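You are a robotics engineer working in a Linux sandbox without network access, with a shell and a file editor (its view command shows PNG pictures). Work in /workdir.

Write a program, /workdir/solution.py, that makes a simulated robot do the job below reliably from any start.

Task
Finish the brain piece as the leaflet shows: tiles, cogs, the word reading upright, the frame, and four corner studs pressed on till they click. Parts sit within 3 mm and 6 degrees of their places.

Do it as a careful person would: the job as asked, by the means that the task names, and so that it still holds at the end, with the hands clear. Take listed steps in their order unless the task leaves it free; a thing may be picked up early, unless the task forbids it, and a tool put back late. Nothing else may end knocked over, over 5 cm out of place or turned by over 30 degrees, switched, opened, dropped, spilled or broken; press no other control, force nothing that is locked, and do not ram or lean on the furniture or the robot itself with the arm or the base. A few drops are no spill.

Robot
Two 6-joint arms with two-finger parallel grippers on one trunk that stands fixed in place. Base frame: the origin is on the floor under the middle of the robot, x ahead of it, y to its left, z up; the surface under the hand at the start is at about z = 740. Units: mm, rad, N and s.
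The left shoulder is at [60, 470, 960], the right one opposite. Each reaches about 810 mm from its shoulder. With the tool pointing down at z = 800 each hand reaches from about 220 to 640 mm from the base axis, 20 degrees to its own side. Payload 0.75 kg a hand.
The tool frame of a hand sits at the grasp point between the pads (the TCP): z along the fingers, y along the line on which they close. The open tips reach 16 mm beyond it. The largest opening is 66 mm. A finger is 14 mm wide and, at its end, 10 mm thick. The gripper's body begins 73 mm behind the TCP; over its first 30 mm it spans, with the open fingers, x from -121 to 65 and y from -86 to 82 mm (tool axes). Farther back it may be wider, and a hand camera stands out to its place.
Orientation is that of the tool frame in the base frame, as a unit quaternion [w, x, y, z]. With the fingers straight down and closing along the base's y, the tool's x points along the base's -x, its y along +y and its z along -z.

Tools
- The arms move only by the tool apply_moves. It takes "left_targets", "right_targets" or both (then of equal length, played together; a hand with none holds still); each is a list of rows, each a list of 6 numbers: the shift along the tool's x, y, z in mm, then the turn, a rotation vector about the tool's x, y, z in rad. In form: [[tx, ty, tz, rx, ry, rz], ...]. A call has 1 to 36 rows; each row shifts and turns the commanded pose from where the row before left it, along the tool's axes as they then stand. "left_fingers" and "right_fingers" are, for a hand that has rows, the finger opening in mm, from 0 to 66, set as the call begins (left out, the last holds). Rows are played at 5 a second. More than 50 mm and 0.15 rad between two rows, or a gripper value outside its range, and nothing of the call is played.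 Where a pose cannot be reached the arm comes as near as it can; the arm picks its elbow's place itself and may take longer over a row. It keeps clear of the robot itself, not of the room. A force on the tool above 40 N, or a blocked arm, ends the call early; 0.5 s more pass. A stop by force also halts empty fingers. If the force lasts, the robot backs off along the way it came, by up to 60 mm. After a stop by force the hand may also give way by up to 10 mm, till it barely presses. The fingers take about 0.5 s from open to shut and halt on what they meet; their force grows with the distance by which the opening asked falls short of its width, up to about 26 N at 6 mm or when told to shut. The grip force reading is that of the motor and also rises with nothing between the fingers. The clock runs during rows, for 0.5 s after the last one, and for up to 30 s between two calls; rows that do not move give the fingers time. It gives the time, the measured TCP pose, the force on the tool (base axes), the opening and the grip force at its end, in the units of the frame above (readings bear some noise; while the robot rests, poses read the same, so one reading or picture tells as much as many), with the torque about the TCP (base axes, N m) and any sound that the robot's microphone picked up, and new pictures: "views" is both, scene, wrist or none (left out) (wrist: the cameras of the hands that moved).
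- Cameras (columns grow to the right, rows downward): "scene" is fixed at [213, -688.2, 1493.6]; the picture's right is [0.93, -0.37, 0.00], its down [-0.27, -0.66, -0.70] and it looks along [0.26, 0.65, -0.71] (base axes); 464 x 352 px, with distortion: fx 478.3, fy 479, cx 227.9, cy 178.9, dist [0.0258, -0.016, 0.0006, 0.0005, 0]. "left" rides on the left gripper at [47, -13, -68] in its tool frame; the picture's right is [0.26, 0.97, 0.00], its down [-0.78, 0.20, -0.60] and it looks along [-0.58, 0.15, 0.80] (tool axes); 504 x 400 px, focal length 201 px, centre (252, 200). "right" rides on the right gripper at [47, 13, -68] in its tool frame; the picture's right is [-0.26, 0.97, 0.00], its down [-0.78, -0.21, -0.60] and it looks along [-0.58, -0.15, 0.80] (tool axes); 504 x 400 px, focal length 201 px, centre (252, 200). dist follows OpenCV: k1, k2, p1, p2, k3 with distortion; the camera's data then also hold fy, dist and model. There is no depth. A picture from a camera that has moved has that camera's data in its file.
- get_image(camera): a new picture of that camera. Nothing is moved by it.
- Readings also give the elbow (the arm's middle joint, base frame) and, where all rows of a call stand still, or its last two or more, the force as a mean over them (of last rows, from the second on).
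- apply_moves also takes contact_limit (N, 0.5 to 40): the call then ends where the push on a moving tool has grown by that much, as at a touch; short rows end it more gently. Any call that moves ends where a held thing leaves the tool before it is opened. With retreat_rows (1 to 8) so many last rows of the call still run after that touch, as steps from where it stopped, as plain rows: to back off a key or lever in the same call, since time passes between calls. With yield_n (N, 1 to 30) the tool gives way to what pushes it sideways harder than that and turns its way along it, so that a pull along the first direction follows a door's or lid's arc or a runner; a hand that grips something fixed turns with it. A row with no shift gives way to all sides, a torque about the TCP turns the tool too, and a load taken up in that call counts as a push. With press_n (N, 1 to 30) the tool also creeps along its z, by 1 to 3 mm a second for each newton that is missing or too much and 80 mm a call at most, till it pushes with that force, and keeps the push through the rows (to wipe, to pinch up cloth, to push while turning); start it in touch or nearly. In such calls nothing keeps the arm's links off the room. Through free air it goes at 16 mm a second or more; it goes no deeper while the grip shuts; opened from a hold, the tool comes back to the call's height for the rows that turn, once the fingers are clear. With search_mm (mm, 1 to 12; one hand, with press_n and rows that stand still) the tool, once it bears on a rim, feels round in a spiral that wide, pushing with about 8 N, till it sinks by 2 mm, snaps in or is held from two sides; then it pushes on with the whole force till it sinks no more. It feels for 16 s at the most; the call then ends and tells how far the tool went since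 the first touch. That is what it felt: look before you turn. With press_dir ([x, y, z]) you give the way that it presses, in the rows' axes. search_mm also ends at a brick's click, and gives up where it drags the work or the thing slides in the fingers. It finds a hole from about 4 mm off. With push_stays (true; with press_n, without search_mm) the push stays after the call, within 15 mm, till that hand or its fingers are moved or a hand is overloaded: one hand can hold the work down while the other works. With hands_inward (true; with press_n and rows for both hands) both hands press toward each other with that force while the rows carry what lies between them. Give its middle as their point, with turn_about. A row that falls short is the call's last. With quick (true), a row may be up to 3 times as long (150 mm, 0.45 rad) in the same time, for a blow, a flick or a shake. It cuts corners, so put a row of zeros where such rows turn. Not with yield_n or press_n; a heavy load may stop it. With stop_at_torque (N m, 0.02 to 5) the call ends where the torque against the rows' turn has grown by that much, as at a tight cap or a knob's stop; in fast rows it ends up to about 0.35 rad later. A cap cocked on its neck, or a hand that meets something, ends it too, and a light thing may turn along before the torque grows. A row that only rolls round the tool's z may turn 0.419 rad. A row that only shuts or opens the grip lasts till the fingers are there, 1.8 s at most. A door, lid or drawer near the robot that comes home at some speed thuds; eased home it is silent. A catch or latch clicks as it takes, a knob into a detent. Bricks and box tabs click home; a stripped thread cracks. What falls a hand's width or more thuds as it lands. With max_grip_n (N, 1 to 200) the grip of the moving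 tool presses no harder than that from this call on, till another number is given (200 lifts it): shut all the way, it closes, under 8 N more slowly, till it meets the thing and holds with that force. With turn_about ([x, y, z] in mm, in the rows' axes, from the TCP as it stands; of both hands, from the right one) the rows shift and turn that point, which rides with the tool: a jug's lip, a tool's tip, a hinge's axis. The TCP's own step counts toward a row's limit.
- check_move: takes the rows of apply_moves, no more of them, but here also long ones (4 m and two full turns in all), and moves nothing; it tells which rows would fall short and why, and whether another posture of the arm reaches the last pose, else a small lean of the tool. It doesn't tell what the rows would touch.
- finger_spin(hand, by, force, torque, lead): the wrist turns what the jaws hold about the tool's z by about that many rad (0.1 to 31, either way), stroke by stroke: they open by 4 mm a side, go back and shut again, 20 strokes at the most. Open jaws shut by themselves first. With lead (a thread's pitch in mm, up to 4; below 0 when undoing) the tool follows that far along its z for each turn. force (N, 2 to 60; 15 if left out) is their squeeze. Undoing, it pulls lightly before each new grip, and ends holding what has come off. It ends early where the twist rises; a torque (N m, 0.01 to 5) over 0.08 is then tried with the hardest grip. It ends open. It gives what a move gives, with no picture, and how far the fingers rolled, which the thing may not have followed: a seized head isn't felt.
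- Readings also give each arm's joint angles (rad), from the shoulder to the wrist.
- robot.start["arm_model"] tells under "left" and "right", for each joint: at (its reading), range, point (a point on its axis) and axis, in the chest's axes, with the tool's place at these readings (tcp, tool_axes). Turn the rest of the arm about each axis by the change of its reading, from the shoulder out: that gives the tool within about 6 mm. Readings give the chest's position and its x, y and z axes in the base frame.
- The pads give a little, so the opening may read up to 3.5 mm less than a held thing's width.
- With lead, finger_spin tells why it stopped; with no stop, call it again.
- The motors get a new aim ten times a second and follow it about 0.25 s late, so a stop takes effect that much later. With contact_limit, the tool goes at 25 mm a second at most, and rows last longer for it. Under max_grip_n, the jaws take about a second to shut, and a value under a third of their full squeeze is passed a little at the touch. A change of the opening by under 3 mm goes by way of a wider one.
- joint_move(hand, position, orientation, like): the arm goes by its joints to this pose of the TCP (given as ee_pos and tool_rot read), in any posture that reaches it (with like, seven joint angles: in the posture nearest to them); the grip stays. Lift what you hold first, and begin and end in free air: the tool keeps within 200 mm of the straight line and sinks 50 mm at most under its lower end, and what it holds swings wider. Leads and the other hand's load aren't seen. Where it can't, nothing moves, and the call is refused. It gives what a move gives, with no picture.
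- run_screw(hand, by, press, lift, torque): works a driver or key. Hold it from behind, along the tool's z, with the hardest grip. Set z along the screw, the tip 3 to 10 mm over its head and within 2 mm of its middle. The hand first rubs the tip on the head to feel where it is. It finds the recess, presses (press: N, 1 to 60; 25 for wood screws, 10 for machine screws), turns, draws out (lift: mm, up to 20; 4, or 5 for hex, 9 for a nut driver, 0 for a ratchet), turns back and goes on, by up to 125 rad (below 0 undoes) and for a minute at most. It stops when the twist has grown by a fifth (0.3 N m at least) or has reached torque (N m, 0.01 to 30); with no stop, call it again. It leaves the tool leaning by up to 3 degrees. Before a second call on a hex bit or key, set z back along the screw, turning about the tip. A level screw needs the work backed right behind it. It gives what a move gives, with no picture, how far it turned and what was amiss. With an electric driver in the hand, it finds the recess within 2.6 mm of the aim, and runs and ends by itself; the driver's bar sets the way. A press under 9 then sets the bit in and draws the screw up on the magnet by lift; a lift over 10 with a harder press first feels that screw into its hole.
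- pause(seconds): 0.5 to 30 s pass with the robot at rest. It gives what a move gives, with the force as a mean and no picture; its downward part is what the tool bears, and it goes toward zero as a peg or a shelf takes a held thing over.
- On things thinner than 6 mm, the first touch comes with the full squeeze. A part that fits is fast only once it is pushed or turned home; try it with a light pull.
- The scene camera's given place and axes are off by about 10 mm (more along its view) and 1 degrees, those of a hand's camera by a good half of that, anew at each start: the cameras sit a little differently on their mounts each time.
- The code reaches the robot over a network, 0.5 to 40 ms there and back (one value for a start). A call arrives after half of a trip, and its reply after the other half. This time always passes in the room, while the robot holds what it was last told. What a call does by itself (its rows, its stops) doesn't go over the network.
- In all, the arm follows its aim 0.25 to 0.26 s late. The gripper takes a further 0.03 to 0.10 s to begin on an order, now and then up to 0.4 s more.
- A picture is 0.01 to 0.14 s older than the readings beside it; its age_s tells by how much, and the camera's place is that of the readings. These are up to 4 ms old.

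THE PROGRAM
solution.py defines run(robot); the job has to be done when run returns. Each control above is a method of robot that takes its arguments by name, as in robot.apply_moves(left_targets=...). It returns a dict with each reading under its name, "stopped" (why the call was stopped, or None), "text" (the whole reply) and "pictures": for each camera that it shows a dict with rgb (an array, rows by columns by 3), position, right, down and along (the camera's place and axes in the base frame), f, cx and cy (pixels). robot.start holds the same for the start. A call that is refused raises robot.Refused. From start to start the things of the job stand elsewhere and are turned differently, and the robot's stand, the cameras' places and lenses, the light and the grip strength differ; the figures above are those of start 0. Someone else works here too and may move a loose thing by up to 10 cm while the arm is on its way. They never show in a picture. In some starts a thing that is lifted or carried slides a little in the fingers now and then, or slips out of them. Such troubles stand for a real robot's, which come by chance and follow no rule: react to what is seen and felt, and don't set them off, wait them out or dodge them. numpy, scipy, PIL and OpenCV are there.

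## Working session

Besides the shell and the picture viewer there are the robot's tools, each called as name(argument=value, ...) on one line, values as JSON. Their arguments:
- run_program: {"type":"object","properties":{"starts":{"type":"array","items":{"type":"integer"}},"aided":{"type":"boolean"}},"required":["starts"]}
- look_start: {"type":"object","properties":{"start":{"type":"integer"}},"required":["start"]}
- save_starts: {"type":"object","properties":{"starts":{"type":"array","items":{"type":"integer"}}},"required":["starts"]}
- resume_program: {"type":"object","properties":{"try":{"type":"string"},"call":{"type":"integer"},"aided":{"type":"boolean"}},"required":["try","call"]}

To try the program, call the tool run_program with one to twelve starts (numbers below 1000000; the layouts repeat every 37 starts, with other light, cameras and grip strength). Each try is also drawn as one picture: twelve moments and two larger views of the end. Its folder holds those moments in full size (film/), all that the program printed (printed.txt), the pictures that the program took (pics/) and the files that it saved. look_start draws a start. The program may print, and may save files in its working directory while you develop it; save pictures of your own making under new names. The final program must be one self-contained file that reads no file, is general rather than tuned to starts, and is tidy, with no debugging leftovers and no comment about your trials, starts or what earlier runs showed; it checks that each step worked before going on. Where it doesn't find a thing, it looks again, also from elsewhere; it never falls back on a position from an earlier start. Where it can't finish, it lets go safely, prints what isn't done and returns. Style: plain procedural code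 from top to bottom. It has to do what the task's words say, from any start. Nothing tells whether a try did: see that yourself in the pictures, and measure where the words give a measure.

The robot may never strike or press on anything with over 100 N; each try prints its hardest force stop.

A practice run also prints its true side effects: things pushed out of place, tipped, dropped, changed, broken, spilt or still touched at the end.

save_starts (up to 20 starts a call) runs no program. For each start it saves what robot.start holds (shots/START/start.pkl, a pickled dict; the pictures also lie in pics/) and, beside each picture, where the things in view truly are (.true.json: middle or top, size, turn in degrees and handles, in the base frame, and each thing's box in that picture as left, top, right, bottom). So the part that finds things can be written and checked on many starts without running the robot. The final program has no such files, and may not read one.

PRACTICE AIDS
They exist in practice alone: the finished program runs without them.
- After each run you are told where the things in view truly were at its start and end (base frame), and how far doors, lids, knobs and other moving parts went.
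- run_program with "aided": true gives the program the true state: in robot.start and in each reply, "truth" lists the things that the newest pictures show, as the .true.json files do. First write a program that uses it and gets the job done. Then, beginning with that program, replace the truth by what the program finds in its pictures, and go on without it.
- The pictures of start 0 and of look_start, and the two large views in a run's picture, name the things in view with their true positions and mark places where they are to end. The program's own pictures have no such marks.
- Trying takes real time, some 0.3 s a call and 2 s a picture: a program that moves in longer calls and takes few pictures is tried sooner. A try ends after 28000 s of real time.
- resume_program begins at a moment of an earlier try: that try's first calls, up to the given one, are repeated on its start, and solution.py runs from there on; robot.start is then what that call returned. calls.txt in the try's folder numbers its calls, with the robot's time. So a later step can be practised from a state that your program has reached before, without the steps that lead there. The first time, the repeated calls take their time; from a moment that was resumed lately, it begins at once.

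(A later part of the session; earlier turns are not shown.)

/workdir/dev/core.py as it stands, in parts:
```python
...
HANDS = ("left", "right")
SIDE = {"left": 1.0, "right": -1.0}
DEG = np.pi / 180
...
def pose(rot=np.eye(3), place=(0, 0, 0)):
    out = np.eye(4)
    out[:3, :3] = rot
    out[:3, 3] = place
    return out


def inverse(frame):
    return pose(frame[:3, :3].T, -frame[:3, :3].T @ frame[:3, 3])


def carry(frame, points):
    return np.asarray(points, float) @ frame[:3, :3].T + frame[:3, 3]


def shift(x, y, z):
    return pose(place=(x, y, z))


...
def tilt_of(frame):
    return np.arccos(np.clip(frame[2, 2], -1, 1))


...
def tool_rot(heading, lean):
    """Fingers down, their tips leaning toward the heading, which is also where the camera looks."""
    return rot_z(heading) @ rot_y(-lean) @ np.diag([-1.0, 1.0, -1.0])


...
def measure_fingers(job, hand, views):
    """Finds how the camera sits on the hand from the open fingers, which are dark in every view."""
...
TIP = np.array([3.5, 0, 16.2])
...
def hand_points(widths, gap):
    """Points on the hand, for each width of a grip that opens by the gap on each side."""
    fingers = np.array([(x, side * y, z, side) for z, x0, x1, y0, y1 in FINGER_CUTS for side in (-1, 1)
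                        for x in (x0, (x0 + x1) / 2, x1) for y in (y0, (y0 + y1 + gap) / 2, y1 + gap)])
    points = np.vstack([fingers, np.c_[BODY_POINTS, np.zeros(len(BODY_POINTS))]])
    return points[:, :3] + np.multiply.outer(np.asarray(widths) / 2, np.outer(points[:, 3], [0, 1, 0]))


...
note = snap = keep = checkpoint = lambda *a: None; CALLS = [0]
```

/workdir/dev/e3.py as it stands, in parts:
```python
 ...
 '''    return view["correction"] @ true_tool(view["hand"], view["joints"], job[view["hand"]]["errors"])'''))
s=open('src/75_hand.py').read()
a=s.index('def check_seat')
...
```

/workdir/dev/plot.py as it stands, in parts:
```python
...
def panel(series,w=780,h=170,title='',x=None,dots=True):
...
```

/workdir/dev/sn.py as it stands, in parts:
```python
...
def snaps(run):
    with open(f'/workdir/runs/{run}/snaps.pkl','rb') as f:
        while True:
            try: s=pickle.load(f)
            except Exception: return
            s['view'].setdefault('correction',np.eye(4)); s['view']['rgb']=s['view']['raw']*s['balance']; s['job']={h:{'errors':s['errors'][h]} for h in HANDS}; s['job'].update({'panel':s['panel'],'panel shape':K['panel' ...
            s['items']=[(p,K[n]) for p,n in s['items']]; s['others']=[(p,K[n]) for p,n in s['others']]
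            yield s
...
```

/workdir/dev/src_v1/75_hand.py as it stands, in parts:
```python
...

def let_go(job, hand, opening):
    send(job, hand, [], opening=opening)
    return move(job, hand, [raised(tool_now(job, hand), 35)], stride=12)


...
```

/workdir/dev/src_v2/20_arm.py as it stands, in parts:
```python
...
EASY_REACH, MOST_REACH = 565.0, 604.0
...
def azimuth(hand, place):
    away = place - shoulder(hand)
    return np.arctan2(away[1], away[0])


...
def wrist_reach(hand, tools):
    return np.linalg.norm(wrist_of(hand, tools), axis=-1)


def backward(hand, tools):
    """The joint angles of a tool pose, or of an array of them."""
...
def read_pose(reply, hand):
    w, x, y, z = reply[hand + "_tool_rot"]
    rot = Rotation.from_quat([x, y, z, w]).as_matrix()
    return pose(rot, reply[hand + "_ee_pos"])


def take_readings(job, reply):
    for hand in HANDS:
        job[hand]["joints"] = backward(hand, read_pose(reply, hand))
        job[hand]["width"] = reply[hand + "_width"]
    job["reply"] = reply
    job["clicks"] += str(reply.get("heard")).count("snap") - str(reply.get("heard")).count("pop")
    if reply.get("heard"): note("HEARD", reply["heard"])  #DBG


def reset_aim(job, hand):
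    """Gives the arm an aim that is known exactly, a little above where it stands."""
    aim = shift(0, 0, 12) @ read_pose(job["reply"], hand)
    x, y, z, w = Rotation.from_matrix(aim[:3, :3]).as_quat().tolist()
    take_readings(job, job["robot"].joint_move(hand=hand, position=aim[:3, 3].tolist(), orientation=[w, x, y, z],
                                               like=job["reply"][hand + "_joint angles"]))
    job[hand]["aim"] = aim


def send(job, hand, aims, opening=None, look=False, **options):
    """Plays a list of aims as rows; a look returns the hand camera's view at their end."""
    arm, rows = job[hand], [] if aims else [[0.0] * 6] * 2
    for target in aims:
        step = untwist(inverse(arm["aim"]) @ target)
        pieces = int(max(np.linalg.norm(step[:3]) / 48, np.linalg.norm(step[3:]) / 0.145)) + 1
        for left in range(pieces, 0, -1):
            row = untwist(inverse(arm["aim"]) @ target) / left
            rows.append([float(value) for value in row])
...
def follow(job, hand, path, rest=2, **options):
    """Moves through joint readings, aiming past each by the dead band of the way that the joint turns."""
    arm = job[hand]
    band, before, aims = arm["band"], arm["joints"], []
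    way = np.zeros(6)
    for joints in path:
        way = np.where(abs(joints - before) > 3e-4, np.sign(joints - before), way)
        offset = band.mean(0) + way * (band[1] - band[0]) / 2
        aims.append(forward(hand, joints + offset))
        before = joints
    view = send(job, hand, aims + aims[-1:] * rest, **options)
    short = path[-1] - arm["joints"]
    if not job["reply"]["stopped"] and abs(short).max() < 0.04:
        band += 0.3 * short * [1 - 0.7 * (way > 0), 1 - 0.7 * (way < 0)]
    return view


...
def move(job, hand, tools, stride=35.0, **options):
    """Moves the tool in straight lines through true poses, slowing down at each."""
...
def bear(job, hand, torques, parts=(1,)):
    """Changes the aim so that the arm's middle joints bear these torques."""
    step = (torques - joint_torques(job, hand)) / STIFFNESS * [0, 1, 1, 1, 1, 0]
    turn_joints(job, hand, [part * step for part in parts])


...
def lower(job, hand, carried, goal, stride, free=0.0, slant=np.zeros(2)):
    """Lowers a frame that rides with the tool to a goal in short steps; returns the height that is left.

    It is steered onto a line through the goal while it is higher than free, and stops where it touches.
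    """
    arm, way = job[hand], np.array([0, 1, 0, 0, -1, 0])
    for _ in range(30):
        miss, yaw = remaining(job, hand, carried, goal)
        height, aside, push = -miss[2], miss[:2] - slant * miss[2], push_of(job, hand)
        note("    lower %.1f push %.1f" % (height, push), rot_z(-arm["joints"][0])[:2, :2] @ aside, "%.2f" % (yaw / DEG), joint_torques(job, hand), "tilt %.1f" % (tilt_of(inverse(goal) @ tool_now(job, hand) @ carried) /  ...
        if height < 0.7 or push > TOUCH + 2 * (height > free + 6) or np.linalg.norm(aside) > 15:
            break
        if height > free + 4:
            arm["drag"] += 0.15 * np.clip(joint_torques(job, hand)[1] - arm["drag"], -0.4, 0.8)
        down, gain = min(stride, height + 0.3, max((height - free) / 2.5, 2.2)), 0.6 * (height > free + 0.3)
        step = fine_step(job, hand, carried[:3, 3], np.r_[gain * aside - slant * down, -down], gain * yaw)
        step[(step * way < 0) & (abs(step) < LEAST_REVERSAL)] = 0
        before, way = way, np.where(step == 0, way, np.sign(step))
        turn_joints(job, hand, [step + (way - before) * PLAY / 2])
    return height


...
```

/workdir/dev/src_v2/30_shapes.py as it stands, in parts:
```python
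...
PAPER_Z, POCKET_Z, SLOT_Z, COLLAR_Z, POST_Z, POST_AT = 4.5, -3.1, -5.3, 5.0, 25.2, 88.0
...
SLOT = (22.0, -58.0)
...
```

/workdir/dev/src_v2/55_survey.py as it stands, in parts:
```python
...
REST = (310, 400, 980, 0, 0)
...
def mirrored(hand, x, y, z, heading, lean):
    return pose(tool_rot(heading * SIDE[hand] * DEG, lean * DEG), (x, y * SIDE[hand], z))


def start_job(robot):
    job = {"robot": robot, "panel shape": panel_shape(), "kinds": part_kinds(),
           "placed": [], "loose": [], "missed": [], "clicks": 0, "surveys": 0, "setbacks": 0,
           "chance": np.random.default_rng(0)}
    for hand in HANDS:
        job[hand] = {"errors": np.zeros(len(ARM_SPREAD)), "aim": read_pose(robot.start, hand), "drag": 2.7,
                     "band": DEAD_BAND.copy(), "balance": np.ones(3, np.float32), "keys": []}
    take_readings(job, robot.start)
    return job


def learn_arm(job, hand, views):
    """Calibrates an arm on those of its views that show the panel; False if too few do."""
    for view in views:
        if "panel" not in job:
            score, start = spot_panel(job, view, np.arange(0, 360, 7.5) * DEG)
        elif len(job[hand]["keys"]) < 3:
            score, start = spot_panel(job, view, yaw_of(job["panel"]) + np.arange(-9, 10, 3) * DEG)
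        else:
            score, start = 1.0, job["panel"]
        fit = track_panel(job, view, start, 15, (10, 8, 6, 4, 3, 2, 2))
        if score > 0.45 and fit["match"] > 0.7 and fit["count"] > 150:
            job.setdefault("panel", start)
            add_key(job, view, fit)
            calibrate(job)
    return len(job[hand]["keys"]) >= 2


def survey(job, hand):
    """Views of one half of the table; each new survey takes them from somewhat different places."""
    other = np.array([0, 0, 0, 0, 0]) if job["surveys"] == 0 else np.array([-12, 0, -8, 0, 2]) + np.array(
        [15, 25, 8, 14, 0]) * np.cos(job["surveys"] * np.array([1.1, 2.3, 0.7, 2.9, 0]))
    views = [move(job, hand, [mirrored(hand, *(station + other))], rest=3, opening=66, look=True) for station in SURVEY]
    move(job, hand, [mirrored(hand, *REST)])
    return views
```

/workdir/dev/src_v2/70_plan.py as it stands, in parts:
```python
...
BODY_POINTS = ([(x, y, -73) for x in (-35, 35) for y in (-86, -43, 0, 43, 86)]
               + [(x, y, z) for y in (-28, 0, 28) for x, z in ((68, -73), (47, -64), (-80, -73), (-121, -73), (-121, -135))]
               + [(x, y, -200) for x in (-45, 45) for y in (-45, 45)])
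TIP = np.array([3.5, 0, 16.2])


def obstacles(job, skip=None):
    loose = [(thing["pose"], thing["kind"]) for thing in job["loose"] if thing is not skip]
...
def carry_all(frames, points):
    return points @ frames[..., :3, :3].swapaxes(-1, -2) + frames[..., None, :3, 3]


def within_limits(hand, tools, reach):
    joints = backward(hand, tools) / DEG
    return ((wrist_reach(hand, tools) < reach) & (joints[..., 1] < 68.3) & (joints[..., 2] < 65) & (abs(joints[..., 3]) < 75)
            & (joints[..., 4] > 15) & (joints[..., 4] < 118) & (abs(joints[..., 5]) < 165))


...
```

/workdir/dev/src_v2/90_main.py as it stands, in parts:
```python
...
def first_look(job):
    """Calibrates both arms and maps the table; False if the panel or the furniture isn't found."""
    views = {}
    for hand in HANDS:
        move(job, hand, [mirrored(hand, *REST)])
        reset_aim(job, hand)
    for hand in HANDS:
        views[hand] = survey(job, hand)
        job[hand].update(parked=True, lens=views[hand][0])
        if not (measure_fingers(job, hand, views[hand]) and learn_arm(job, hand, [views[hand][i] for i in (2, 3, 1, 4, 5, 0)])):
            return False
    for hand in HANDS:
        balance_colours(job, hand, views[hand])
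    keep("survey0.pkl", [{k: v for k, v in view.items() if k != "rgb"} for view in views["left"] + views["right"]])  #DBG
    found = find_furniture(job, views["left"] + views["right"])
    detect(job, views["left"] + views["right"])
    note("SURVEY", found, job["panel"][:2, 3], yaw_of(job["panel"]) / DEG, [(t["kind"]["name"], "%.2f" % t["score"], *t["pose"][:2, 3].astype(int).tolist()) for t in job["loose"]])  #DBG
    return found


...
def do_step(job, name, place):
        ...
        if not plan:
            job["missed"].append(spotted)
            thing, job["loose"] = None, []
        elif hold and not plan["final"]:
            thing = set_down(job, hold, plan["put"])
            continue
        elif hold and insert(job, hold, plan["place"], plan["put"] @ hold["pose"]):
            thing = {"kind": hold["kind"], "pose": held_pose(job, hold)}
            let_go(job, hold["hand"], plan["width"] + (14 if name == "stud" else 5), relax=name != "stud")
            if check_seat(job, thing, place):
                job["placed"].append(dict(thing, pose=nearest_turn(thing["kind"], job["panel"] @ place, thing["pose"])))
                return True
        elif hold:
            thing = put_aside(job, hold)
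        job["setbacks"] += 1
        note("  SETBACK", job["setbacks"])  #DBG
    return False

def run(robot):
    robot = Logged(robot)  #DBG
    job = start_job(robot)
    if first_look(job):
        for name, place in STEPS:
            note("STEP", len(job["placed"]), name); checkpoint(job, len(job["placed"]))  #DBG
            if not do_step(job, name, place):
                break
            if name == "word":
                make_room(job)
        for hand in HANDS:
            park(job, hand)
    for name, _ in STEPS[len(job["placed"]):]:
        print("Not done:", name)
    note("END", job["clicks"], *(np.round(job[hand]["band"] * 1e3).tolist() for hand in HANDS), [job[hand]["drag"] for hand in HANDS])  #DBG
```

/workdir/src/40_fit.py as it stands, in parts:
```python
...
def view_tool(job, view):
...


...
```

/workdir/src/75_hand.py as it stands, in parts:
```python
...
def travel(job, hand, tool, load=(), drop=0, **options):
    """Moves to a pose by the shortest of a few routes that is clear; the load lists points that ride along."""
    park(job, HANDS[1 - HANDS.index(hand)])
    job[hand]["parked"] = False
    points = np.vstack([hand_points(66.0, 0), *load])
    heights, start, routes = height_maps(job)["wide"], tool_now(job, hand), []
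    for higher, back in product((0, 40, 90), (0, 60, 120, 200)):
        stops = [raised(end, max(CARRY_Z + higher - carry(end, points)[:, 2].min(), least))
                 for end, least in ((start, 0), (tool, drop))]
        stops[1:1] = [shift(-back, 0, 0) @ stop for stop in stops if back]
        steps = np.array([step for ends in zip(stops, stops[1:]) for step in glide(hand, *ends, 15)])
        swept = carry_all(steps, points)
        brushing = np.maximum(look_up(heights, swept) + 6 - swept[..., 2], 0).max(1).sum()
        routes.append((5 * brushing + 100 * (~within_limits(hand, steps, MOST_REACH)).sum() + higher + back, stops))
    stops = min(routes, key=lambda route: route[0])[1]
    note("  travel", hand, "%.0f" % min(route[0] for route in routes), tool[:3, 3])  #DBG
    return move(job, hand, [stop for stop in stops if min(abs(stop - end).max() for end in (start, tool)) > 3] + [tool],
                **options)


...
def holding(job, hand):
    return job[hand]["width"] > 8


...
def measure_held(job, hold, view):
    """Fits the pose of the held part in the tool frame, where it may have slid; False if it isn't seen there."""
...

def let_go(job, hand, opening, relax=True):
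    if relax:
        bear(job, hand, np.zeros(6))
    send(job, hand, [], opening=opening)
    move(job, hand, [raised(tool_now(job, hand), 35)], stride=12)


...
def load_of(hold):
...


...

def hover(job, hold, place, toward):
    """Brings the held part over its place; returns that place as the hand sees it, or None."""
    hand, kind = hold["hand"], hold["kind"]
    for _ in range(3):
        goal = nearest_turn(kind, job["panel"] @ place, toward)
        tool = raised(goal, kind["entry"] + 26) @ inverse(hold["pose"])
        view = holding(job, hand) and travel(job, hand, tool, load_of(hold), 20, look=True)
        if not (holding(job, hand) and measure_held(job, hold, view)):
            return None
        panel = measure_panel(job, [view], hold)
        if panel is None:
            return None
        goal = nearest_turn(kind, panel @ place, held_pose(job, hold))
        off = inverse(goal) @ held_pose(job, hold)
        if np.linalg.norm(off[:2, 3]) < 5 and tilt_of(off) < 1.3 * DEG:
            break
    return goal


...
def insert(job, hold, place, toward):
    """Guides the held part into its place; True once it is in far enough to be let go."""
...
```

```bash
cd /workdir; cat > dev/e4.py <<'E'
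import sys; sys.path.insert(0,'dev'); from sub import sub
sub('src/20_arm.py',
('''    """Gives the arm an aim that is known exactly, a little above where it stands."""
    aim = shift(0, 0, 12) @ read_pose(job["reply"], hand)
    x, y, z, w = Rotation.from_matrix(aim[:3, :3]).as_quat().tolist()
    take_readings(job, job["robot"].joint_move(hand=hand, position=aim[:3, 3].tolist(), orientation=[w, x, y, z],
                                               like=job["reply"][hand + "_joint angles"]))
    job[hand]["aim"] = aim
''','''    """Gives the arm an aim that is known exactly, a little above where it stands."""
    robot, here = job["robot"], read_pose(job["reply"], hand)
    x, y, z, w = Rotation.from_matrix(here[:3, :3]).as_quat().tolist()
    for offset in ((0, 0, 12), (0, 15 * SIDE[hand], 15), (15, 30 * SIDE[hand], 30)):
        aim = shift(*offset) @ here
        try:
            reply = robot.joint_move(hand=hand, position=aim[:3, 3].tolist(), orientation=[w, x, y, z],
                                     like=job["reply"][hand + "_joint angles"])
        except robot.Refused as refusal:  #DBG
            note("REFUSED", refusal); continue  #DBG
        except robot.Refused:
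            continue
        take_readings(job, reply)
        job[hand].update(aim=aim, astray=False)
        break
'''),
('''        take_readings(job, reply)
        if reply["stopped"]:
''','''        take_readings(job, reply)
        arm["astray"] |= "out of reach" in reply["text"]
        if "out of reach" in reply["text"]: note("SHORT", reply["text"].split("out of reach")[1].split("\\n")[0][35:150])  #DBG
        if reply["stopped"]:
'''),
('''    if not job["reply"]["stopped"] and abs(short).max() < 0.04:
        band += 0.3 * short * [1 - 0.7 * (way > 0), 1 - 0.7 * (way < 0)]
''','''    arm["astray"] |= abs(short[:2]).max() > 0.025 or abs(short).max() > 0.06
    if arm["astray"]: note("ASTRAY", hand, short * 1e3)  #DBG
    if not (job["reply"]["stopped"] or arm["astray"]):
        band += 0.3 * short * [1 - 0.7 * (way > 0), 1 - 0.7 * (way < 0)]
'''),
('''    arm, way = job[hand], np.array([0, 1, 0, 0, -1, 0])
''','''    arm, way, heights = job[hand], np.array([0, 1, 0, 0, -1, 0]), [np.inf] * 4
'''),
('''        if height > free + 4:
''','''        heights.append(height)
        if heights[-5] - height < 1.2:
            note("  STALLED")  #DBG
            arm["astray"] = True
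            break
        if height > free + 4:
'''))
sub('src/55_survey.py',
('''"drag": 2.7,
''','''"drag": 2.7,
                     "astray": False, "parked": True,
'''),
('''    """Calibrates an arm on those of its views that show the panel; False if too few do."""''','''    """Calibrates an arm on those of its views that show the panel."""'''),
('''    return len(job[hand]["keys"]) >= 2
''',''),
('''def survey(job, hand):''','''def panel_views(job, hand):
    """Views of the panel from three sides, as far as the arm reaches."""
    middle, views = job["panel"][:3, 3], []
    for turn in (-40, 0, 40):
        rots = [tool_rot(azimuth(hand, middle) + turn * DEG, lean * DEG) for lean in range(5, 36, 5)]
        tools = np.array([pose(rot, middle - 170 * rot[:, 2]) for rot in rots])
        for tool in tools[within_limits(hand, tools, EASY_REACH)][:1]:
            views.append(move(job, hand, [tool], rest=3, look=True))
    move(job, hand, [mirrored(hand, *REST)])
    return views


def survey(job, hand):'''))
sub('src/70_plan.py',
('''TIP = np.array([3.5, 0, 16.2])
''','''TIP = np.array([3.5, 0, 16.2])
# How far ahead the robot keeps the TCP and the gripper's body, to be clear of its own trunk.
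LEAST_AHEAD, BODY_AHEAD = 228.0, 178.0
'''),
('''    joints = backward(hand, tools) / DEG
    return ((wrist_reach(hand, tools) < reach) & (joints[..., 1] < 68.3) & (joints[..., 2] < 65) & (abs(joints[..., 3]) < 75)
            & (joints[..., 4] > 15) & (joints[..., 4] < 118) & (abs(joints[..., 5]) < 165))
''','''    """Which tool poses the arm can take."""
    joints, body = backward(hand, tools) / DEG, carry_all(tools, np.array(BODY_POINTS))
    clear = (body[..., 0] + 0.2 * np.maximum(body[..., 2] - 860, 0)).min(-1) > BODY_AHEAD
    return ((wrist_reach(hand, tools) < reach) & clear & (tools[..., 0, 3] > LEAST_AHEAD)
            & np.all((joints > LOWEST_JOINTS) & (joints < HIGHEST_JOINTS), axis=-1))
'''),
('''LEANS = ''','''LOWEST_JOINTS, HIGHEST_JOINTS = (-180, -180, -180, -75, 15, -165), (180, 68.3, 65, 75, 118, 165)
LEANS = '''))
sub('src/75_hand.py',
('''    job[hand]["parked"] = False
''','''    job[hand]["parked"] = False
    if job[hand]["astray"]:
        reset_aim(job, hand)
'''),
('''        view = holding(job, hand) and travel(job, hand, tool, load_of(hold), 20, look=True)
        if not (holding(job, hand) and measure_held(job, hold, view)):
''','''        if not in_reach(hand, goal @ inverse(hold["pose"])):
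            note("  OUT OF REACH")  #DBG
            return None
        view = holding(job, hand) and travel(job, hand, tool, load_of(hold), 20, look=True)
        if not (holding(job, hand) and measure_held(job, hold, view)):
'''),
('''def hover(job''','''def in_reach(hand, tool):
    """Whether the arm can take a pose at all, with none of the margins that planning keeps."""
    joints = backward(hand, tool) / DEG
    return wrist_reach(hand, tool) < MOST_REACH + 4 and joints[1] < 72 and joints[4] < 123 and abs(joints[5]) < 173


def hover(job'''),
('''def let_go(job, hand, opening, relax=True):
    if relax:
        bear(job, hand, np.zeros(6))
''','''def let_go(job, hand, opening):
'''))
sub('src/90_main.py',
('''    views = {}
    for hand in HANDS:
        move(job, hand, [mirrored(hand, *REST)])
        reset_aim(job, hand)
    for hand in HANDS:
        views[hand] = survey(job, hand)
        job[hand].update(parked=True, lens=views[hand][0])
        if not (measure_fingers(job, hand, views[hand]) and learn_arm(job, hand, [views[hand][i] for i in (2, 3, 1, 4, 5, 0)])):
            return False
    for hand in HANDS:
''','''    views = {}
    for hand in HANDS:
        move(job, hand, [mirrored(hand, *REST)])
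        reset_aim(job, hand)
    for hand in HANDS:
        views[hand] = survey(job, hand)
        job[hand]["lens"] = views[hand][0]
        if not measure_fingers(job, hand, views[hand]):
            return False
        learn_arm(job, hand, [views[hand][i] for i in (2, 3, 1, 4, 5, 0)])
    for hand in HANDS:
        if "panel" in job:
            learn_arm(job, hand, panel_views(job, hand))
        note("KEYS", hand, len(job[hand]["keys"]))  #DBG
        if len(job[hand]["keys"]) < 3:
            return False
'''),
('''            let_go(job, hold["hand"], plan["width"] + (14 if name == "stud" else 5), relax=name != "stud")
''','''            if "bar" in name or "cog" in name:
                bear(job, hold["hand"], np.zeros(6))
            let_go(job, hold["hand"], plan["width"] + (14 if name == "stud" else 5))
'''),
('''    if first_look(job):
''','''    ready = False
    while not ready and job["surveys"] < 4:
        ready = first_look(job)
        job["surveys"] += not ready
    if ready:
'''))
E
python3 dev/e4.py; dev/build.sh;  f(){ echo "=== $1"; grep -v '    lower\|    feel\|travel' runs/016_start$1/notes.txt | awk -F'|' -v a=$2 -v b=$3 '$1>=a && $1<=b' | cut -c1-140; }; f 7 20 30; f 7 62 114; f 16 182 188; f 19 144 150;  f 19 294 300; f 24 162 168
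```

```text
=== 7
20|56|93 SURVEY True [455.62 -58.49] 76.19873925016056 [('teal bar', '0.92', 400, 358), ('teal bar', '0.82', 414, 252), ('red bar', '0.91', 
20|56|93 STEP 0 red tile
22|74|111   inspect red tile True 0.88 [ 291.56 -257.1   748.82] tilt 0 yaw 23 False
22|74|111   plan right final True gap 5 rough False tip 0 lean 15 15 reach 371 567 [486.76 -32.34 778.07]
23|77|116   hover 0.02 n 90 [0.05 0.33 0.  ] [-0.02  0.01 -0.02]
23|77|116   SETBACK 1
25|82|135   inspect red tile False 0.19 [ 304.51 -243.56  751.1 ] tilt 90 yaw 108 False
25|82|135   SETBACK 2
=== 7
69|175|238   slid? 0.54 -> 0.72
69|175|238   held 0.72 n 28 w 16.2 [-0.33 15.15  0.81] [ 0.9  -0.06 -1.38]
69|175|238   left 5.9 tilt 16.0 [-1.19  0.65  3.52]
72|181|248   held 0.61 n 46 w 16.2 [-0.06  1.52  0.07] [ 0.75  0.14 -0.31]
72|181|248   panel 0.84 n 178 [-1.98 -1.76 -0.07] [-0.14  0.28  0.31] [454.51 -60.58]
73|184|252   held 0.79 n 47 w 16.2 [0.01 0.43 0.01] [ 0.53  0.07 -0.74]
73|184|253   panel 0.85 n 177 [-0.27  0.29  0.09] [-0.15  0.26  0.03] [454.33 -60.57]
85|194|267   held 0.73 n 26 w 15.9 [-0.13 -2.16  0.25] [-0.65 -0.14 -0.33]
85|194|267   left 6.0 tilt 1.8 [ 1.56 -0.38  5.59]
88|198|278   held 0.76 n 27 w 15.9 [-0.28  0.07  0.38] [ 0.18 -0.08 -0.12]
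88|198|278   left 5.9 tilt 1.6 [ 1.92 -0.59  5.52]
90|202|286   held 0.75 n 29 w 15.9 [-0.19 -0.14  0.19] [ 0.08 -0.02 -0.23]
90|202|286   left 5.9 tilt 1.6 [ 1.61 -0.58  5.57]
93|207|296   held 0.73 n 25 w 15.9 [-0.12  1.01  0.19] [0.35 0.05 0.04]
93|207|296   left 5.1 tilt 0.4 [ 0.58 -0.13  5.07]
96|212|304   held 0.78 n 47 w 15.9 [ 0.36  1.13 -0.5 ] [0.28 0.34 0.08]
96|212|304   panel 0.87 n 192 [0.46 0.8  0.13] [-0.14  0.23 -0.  ] [454.87 -60.03]
108|221|318   held 0.73 n 26 w 15.9 [-0.12 -0.82 -0.05] [-0.27 -0.21 -0.12]
108|221|318   left 4.6 tilt 1.8 [-0.9   0.07  4.24]
113|230|329   panel 0.86 n 492 [0.3  1.31 0.25] [-0.06  0.15  0.19] [455.24 -59.2 ]
113|230|329   check 0.76 n 119 False lift 6.0 [  0.46   0.13   3.33  -4.46 -13.86   0.38] [0.76 0.45 0.4  0.76]
113|230|329   SETBACK 3
113|230|329   plan right final True gap 5 rough False tip 0 lean 29 15 reach 522 573 [487.72 -26.21 779.88]
114|233|332   hover 0.82 n 59 [-0.18 -0.48 -0.08] [ 0.51 -0.18  0.39]
=== 16
184|303|407   SETBACK 1
186|308|414   inspect word True 0.62 [625.24   0.43 754.17] tilt 90 yaw 70 False
186|308|418   plan right final False gap 4 rough True tip 0 lean 45 45 reach 582 554 [ 420.67 -194.32  766.93]
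=== 19
146|249|341   SETBACK 1
148|253|348   inspect large cog True 0.83 [571.95 127.65 748.69] tilt 0 yaw 12 False
148|253|348   plan left final True gap 5 rough False tip 0 lean 15 15 reach 563 567 [453.64  -2.26 783.78]
149|256|352   hover 0.90 n 70 [-0.6  -0.2   0.66] [-0.01 -0.08 -0.05]
150|258|354   hover 0.88 n 70 [-0.23 -0.23  0.15] [-0.   -0.05  0.09]
=== 19
296|449|666   SETBACK 1
298|455|674   inspect word True 0.85 [434.42 121.41 753.65] tilt 0 yaw 60 False
298|455|675   plan left final True gap 5 rough False tip 0 lean 30 30 reach 548 578 [442.53 -63.5  773.73]
299|460|679   hover 0.98 n 155 [ 0.25 -0.9  -1.69] [-0.99 -0.07 -0.04]
300|461|681   hover 0.94 n 155 [ 0.29 -0.36  0.12] [-2.09 -0.27  0.14]
=== 24
162|277|372   panel 0.83 n 447 [ 0.07 -0.13  0.16] [ 0.    0.01 -0.03] [465.12  91.08]
162|277|373   check 0.84 n 112 True lift 0.9 [ 0.36 -0.61  0.8  -1.47 -0.39 -0.01] [0.84 0.49 0.84 0.84 0.43 0.84 0.84 0.45 0.84 0.84 0.51 0
162|277|373 STEP 4 word
164|282|384   inspect word False 0.29 [575.19  85.95 766.78] tilt 92 yaw 84 False
164|282|384   SETBACK 1
```

```bash
cd /workdir; f(){ echo "=== $1"; grep -v 'travel' runs/016_start$1/notes.txt | awk -F'|' -v a=$2 -v b=$3 '$1>=a && $1<=b' | cut -c1-125; }; f 7 56 69; f 19 132 146;  f 19 215 296 | grep -v lower; f 16 170 184 | tail -8
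```

```text
=== 7
56|157|211   held 0.71 n 48 w 16.2 [-0.17  1.73  0.56] [-1.5   0.06 -0.24]
57|162|217   held 0.85 n 50 w 16.2 [-0.25  1.    0.64] [ 0.56  0.03 -0.37]
57|162|217   panel 0.88 n 129 [0.66 0.24 0.17] [-0.08  0.18 -0.06] [456.37 -58.23]
58|165|221   held 0.79 n 50 w 16.2 [-0.08  1.19  0.25] [ 0.17 -0.03  0.58]
58|165|221   panel 0.87 n 128 [-0.38  0.11  0.09] [-0.08  0.17 -0.01] [456.02 -58.29]
59|168|225   held 0.70 n 50 w 16.2 [-0.09  0.35  0.32] [-0.06 -0.03  0.25]
59|168|226   panel 0.86 n 132 [0.22 0.11 0.07] [-0.09  0.18  0.01] [456.29 -58.36]
59|168|226     lower 26.8 push 0.8 [ 1.77 -0.54] 0.41 [-0.43  2.91  0.66  0.1  -0.14  0.03] tilt 0.8
60|169|227     lower 22.2 push -0.2 [2.96 0.31] -0.15 [-0.18  2.34 -0.67  0.09 -0.41  0.02] tilt 1.0
61|169|227     lower 16.6 push 0.3 [2.59 0.98] -0.07 [ 0.1   2.67 -1.07 -0.04 -0.44 -0.05] tilt 0.9
62|170|228     lower 15.5 push 0.6 [-2.16  1.6 ] 0.21 [ 0.54  2.84  2.21  0.08 -0.46  0.01] tilt 0.4
63|171|229     lower 13.2 push 0.5 [-1.67  1.37] 0.14 [ 0.65  2.86  0.85  0.06 -0.43  0.02] tilt 0.4
64|172|230     lower 13.0 push 0.7 [-3.13  1.25] 0.26 [ 0.12  3.02  2.09  0.11 -0.4   0.04] tilt 0.6
65|172|231     lower 6.6 push -1.1 [ 0.9  -0.27] -0.15 [-0.15  1.98 -1.83 -0.05  0.34 -0.03] tilt 0.7
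66|173|233     lower 3.4 push -0.2 [ 1.58 -0.43] -0.12 [ 0.37  2.52 -1.06 -0.04 -0.32 -0.05] tilt 0.9
67|174|234     lower 2.4 push 1.4 [ 0.11 -0.41] 0.01 [ 0.01  3.53  0.83  0.06 -0.39  0.  ] tilt 0.6
68|174|236     lower 0.2 push -0.5 [ 0.38 -0.86] -0.14 [ 0.12  2.32 -0.43  0.06 -0.4   0.01] tilt 0.7
69|175|238   slid? 0.54 -> 0.72
69|175|238   held 0.72 n 28 w 16.2 [-0.33 15.15  0.81] [ 0.9  -0.06 -1.38]
69|175|238   left 5.9 tilt 16.0 [-1.19  0.65  3.52]
=== 19
132|233|325   inspect large cog True 0.87 [572.53 129.13 748.79] tilt 0 yaw 39 False
132|233|325   plan left final True gap 5 rough False tip 0 lean 15 15 reach 563 567 [453.64  -2.26 783.78]
133|236|328   hover 0.90 n 70 [-0.31 -0.02  0.71] [-0.1  -0.01 -0.02]
134|238|330   hover 0.87 n 70 [-0.34 -0.19 -0.25] [ 0.11  0.01 -0.22]
134|238|330     lower 18.8 push -0.2 [ 0.56 -0.92] -0.22 [ 0.28  2.58  1.92  0.07 -0.44  0.03] tilt 0.1
135|238|331     lower 15.5 push 0.1 [1.66 0.91] -0.16 [-0.31  2.74  0.34  0.08 -0.46  0.03] tilt 0.1
136|239|332     lower 10.8 push 0.4 [0.28 0.35] -0.06 [-0.4   2.94  0.28  0.07 -0.47  0.05] tilt 0.2
137|240|333     lower 6.9 push 0.5 [0.01 0.19] -0.02 [-0.03  3.02  0.24  0.08 -0.46  0.03] tilt 0.3
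138|241|333     lower 3.9 push 0.1 [-0.88  0.8 ] -0.10 [ 0.35  2.86  0.25 -0.08 -0.45 -0.02] tilt 0.5
139|241|334     lower 3.7 push 0.1 [-2.26  0.59] -0.10 [ 0.36  2.84  2.   -0.08 -0.43 -0.03] tilt 0.9
140|242|335     lower 2.0 push -1.5 [-0.95 -1.02] -0.04 [-0.65  1.86 -1.19  0.02  0.38 -0.  ] tilt 0.7
141|243|336     lower -2.7 push -0.0 [1.48 1.01] 0.17 [-0.55  2.75  0.19 -0.11 -0.41 -0.03] tilt 0.4
143|245|338   closed w 0.0 of 48.0 [3.35 0.94 3.83] 25.5
146|249|341   SETBACK 1
=== 19
215|335|464   held 0.90 n 88 w 15.0 [-0.24  0.08 -0.18] [-0.    0.1   0.01]
215|335|464   left 4.2 tilt 1.3 [1.38 0.34 3.57]
215|335|464     feel -0.8 0.016 [ 0.49  3.64 -7.32  0.71  7.29  3.22]
218|340|474   held 0.94 n 88 w 15.0 [-0.07 -0.3   0.18] [-0.02 -0.04 -0.08]
218|340|474   left 4.4 tilt 1.6 [1.58 0.55 3.6 ]
218|340|474     feel 1.8 0.020 [ 4.69 -1.31  1.54 -0.79 10.5  -8.99]
221|345|485   held 0.94 n 87 w 15.0 [ 0.04 -0.11  0.03] [ 0.01 -0.02 -0.03]
221|345|485   left 4.6 tilt 1.6 [1.95 1.84 3.77]
221|345|485     feel -1.8 0.022 [ -1.43  -1.75  -5.88   0.2   14.48 -15.53]
224|349|495   held 0.93 n 88 w 15.0 [ 0.02 -0.02 -0.02] [-0.02  0.02  0.02]
224|349|495   left 4.2 tilt 1.2 [2.59 1.56 3.55]
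224|349|495     feel 0.5 0.026 [ 3.33  5.16 -5.64 -1.08 18.02  4.07]
227|354|507   held 0.95 n 86 w 15.0 [-0.04 -0.37  0.01] [ 0.03 -0.03 -0.09]
227|354|507   left 4.3 tilt 1.8 [1.77 0.67 3.38]
230|360|515   held 0.86 n 110 w 15.0 [0.24 0.39 0.04] [ 0.05 -0.13 -0.  ]
230|360|515   panel 0.90 n 189 [ 1.42 -1.05 -1.16] [-0.17 -0.12  0.12] [500.78 -51.89]
244|370|530   held 0.95 n 90 w 15.0 [-0.03  0.1   0.03] [-0.05  0.09  0.11]
244|370|530   left 5.8 tilt 1.7 [0.45 1.6  5.47]
244|370|530     feel 0.8 0.012 [ 0.73  2.49  1.58 -0.21  8.33 -0.49]
246|374|538   held 0.95 n 90 w 15.0 [ 0.03 -0.03  0.03] [-0.04 -0.    0.01]
246|374|538   left 5.7 tilt 1.9 [1.24 2.03 5.34]
246|374|538     feel -0.8 0.016 [-0.88  2.02 -5.36  1.77 12.66 -8.68]
248|378|547   held 0.95 n 90 w 15.0 [ 0.07  0.26 -0.02] [ 0.01 -0.    0.03]
248|378|547   left 5.7 tilt 1.2 [1.09 1.24 5.37]
248|378|547     feel 1.8 0.020 [ 3.55  3.01 -4.3   1.32 10.8   4.09]
250|382|555   held 0.94 n 88 w 15.0 [-0.05 -0.06 -0.  ] [-0.01  0.01 -0.  ]
250|382|555   left 5.3 tilt 1.3 [0.8  0.96 5.02]
250|382|555     feel -1.8 0.022 [ -2.35  -4.4   -7.18   0.79   6.04 -14.69]
253|387|565   held 0.89 n 86 w 15.0 [-0.2  -0.06 -0.13] [-0.01  0.07  0.01]
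253|387|565   left 3.8 tilt 0.4 [ 1.84 -0.8   3.77]
253|387|565     feel 0.5 0.026 [ 4.18  4.97 -3.65  0.79  6.57  3.4 ]
255|391|574   held 0.95 n 87 w 15.0 [-0.13 -0.43  0.13] [ 0.01 -0.03 -0.13]
255|391|574   left 4.2 tilt 0.8 [ 1.76 -0.05  3.73]
258|396|582   held 0.90 n 110 w 15.0 [ 0.32  0.47 -0.02] [ 0.06 -0.13 -0.03]
258|396|582   panel 0.91 n 178 [-0.15 -0.65 -1.  ] [-0.14 -0.15  0.14] [500.51 -52.51]
269|405|595   held 0.94 n 88 w 15.0 [-0.22 -0.1  -0.01] [-0.05  0.12  0.09]
269|405|595   left 4.1 tilt 1.7 [1.65 0.12 3.84]
269|405|595     feel 0.8 0.012 [ 3.66  1.22 -1.52  0.63  9.08 -8.3 ]
272|410|606   held 0.95 n 88 w 15.0 [-0.06  0.04 -0.04] [-0.    0.02  0.02]
272|410|606   left 4.5 tilt 1.6 [2.67 1.18 4.07]
272|410|606     feel -0.8 0.016 [ 1.92  0.14  0.27  0.06 16.87 -5.04]
275|415|616   held 0.95 n 88 w 15.0 [-0.17 -0.2   0.04] [ 0.01  0.01 -0.05]
275|415|616   left 3.9 tilt 1.0 [3.01 1.33 3.78]
275|415|616     feel 1.8 0.020 [  6.37  -8.42 -10.44   0.14  20.64  -1.81]
278|419|625   held 0.95 n 88 w 15.0 [ 0.08 -0.07  0.04] [ 0.02 -0.03 -0.06]
278|419|625   left 4.3 tilt 0.9 [1.22 1.31 3.96]
278|419|625     feel -1.8 0.022 [ -2.01   8.08  -3.96  -2.32   9.27 -13.51]
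280|423|633   held 0.95 n 87 w 15.0 [ 0.05 -0.1   0.02] [-0.    0.   -0.01]
280|423|633   left 3.8 tilt 0.5 [1.84 0.72 3.57]
280|423|634     feel 0.5 0.026 [ 2.99 -1.1  -5.68 -2.72 11.77  2.37]
284|429|645   held 0.96 n 87 w 15.0 [ 0.01 -0.14  0.02] [-0.   -0.01 -0.01]
284|429|645   left 4.0 tilt 0.6 [ 0.91 -0.09  3.66]
288|441|658   held 0.96 n 111 w 15.0 [-0.32 -0.38 -0.1 ] [-0.39  0.11  0.19]
296|449|666   SETBACK 1
174|293|398     lower 19.4 push 1.0 [0.7  1.04] 1.84 [ 0.59  3.41  2.32  0.13 -0.39  0.1 ] tilt 1.7
175|294|398     lower 16.9 push 0.5 [-0.34  2.1 ] 0.60 [ 0.24  3.21  1.65  0.06 -0.39  0.05] tilt 2.0
176|295|399     lower 10.5 push 1.5 [0.84 1.24] 0.13 [ 0.4   3.98  0.3  -0.12 -0.44 -0.11] tilt 2.1
177|296|400     lower 6.9 push 0.9 [-0.06  0.11] -0.07 [-0.61  3.61  0.6   0.07 -0.43  0.05] tilt 2.5
178|296|400     lower 3.2 push 1.0 [0.29 0.05] 0.13 [ 0.13  3.83 -0.16 -0.12 -0.46 -0.12] tilt 2.8
179|297|401     lower 0.7 push 1.1 [0.28 0.29] -0.01 [-0.49  3.88  0.09 -0.07 -0.42 -0.08] tilt 3.1
181|299|403   closed w 0.2 of 60.0 [ 4.95 -3.84  0.29] 23.2
184|303|407   SETBACK 1
```

```bash
cd /workdir; sed -n 1,40p src/30_shapes.py | grep -n "_Z\|SLOT\|POCKET"; grep -n "SLOT\|POCKET" src/30_shapes.py | head; cat > dev/k5.py <<'E'
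import sys; sys.path.insert(0,'dev'); from sn import *
np.set_printoptions(suppress=True,linewidth=200,precision=1)
for run,calls in (('016_start19',(215,227,244,255,284)),('016_start9',(257,259,273,287))):
  for s in snaps(run):
    if s['tag']=='held' and s['call'] in calls:
        tool=view_tool(s['job'],s['view']); P=inverse(s['panel'])
        pts=carry(P@tool,hand_points(s['view']['width'],0))
        low=pts[np.argsort(pts[:,2])[:1]]
        print(run,s['call'],'word',(P@s['items'][0][0])[:3,3]-[*SLOT,SLOT_Z],'tips',carry(P@tool,[TIP+[0,y,0] for y in (-8,8)]).ravel(),'low',low.ravel(),'lean %.0f'%(180-tilt_of(tool)/DEG))
E
python3 dev/k5.py; python3 dev/sn.py 016_start19 227 330 held,check 110 1.8 5 >/dev/null;  python3 - <<'E'
import cv2
a=cv2.imread('/workdir/dev/a.png'); print(a.shape); cv2.imwrite('/workdir/dev/a.png',a[:800])
E
```

```text
3:TABLE_Z, BOARD_Z, PANEL_Z = 740.0, 746.0, 756.0
4:PAPER_Z, POCKET_Z, SLOT_Z, COLLAR_Z, POST_Z, POST_AT = 4.5, -3.1, -5.3, 5.0, 25.2, 88.0
5:POCKETS = {"red tile": (40.4, -24.0), "teal tile": (37.3, 42.2)}
7:SLOT = (22.0, -58.0)
4:PAPER_Z, POCKET_Z, SLOT_Z, COLLAR_Z, POST_Z, POST_AT = 4.5, -3.1, -5.3, 5.0, 25.2, 88.0
5:POCKETS = {"red tile": (40.4, -24.0), "teal tile": (37.3, 42.2)}
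7:SLOT = (22.0, -58.0)
86:    samples += outline(rectangle(SLOT, 30.8, 8.85, 0), DARK, 4)
88:    for centre in POCKETS.values():
016_start19 215 word [1.4 0.3 2.5] tips [ 23.7 -49.6   5.2  23.7 -65.5   4.5] low [ 19.1 -68.9   1.4] lean 30
016_start19 227 word [1.8 0.7 2.3] tips [ 24.2 -49.2   4.7  24.2 -65.2   4.3] low [ 19.5 -68.6   1.2] lean 30
016_start19 244 word [0.4 1.6 4.3] tips [ 22.5 -48.5   7.1  22.6 -64.5   6.2] low [ 18.1 -67.8   2.9] lean 32
016_start19 255 word [ 1.8 -0.1  2.6] tips [ 24.  -49.9   5.1  24.1 -65.9   4.6] low [ 19.5 -69.3   1.4] lean 31
016_start19 284 word [ 0.9 -0.1  2.7] tips [ 23.2 -49.9   5.1  23.1 -65.9   4.7] low [ 18.6 -69.4   1.5] lean 31
016_start9 257 word [0.2 1.8 2.2] tips [ 24.5 -64.1   2.1  24.8 -48.1   1. ] low [ 19.5 -44.7  -0.7] lean 13
016_start9 259 word [1.  1.9 2.1] tips [ 25.2 -64.    2.   25.5 -48.1   1. ] low [ 20.2 -44.7  -0.7] lean 13
016_start9 273 word [-0.2  0.1  5.5] tips [ 24.1 -65.9   5.2  24.4 -49.9   4.5] low [ 19.2 -46.5   2.6] lean 15
016_start9 287 word [-0.1  1.1  3.7] tips [ 24.2 -64.9   3.3  24.4 -48.9   2.4] low [ 19.2 -45.5   0.5] lean 15
(1980, 1980, 3)
```

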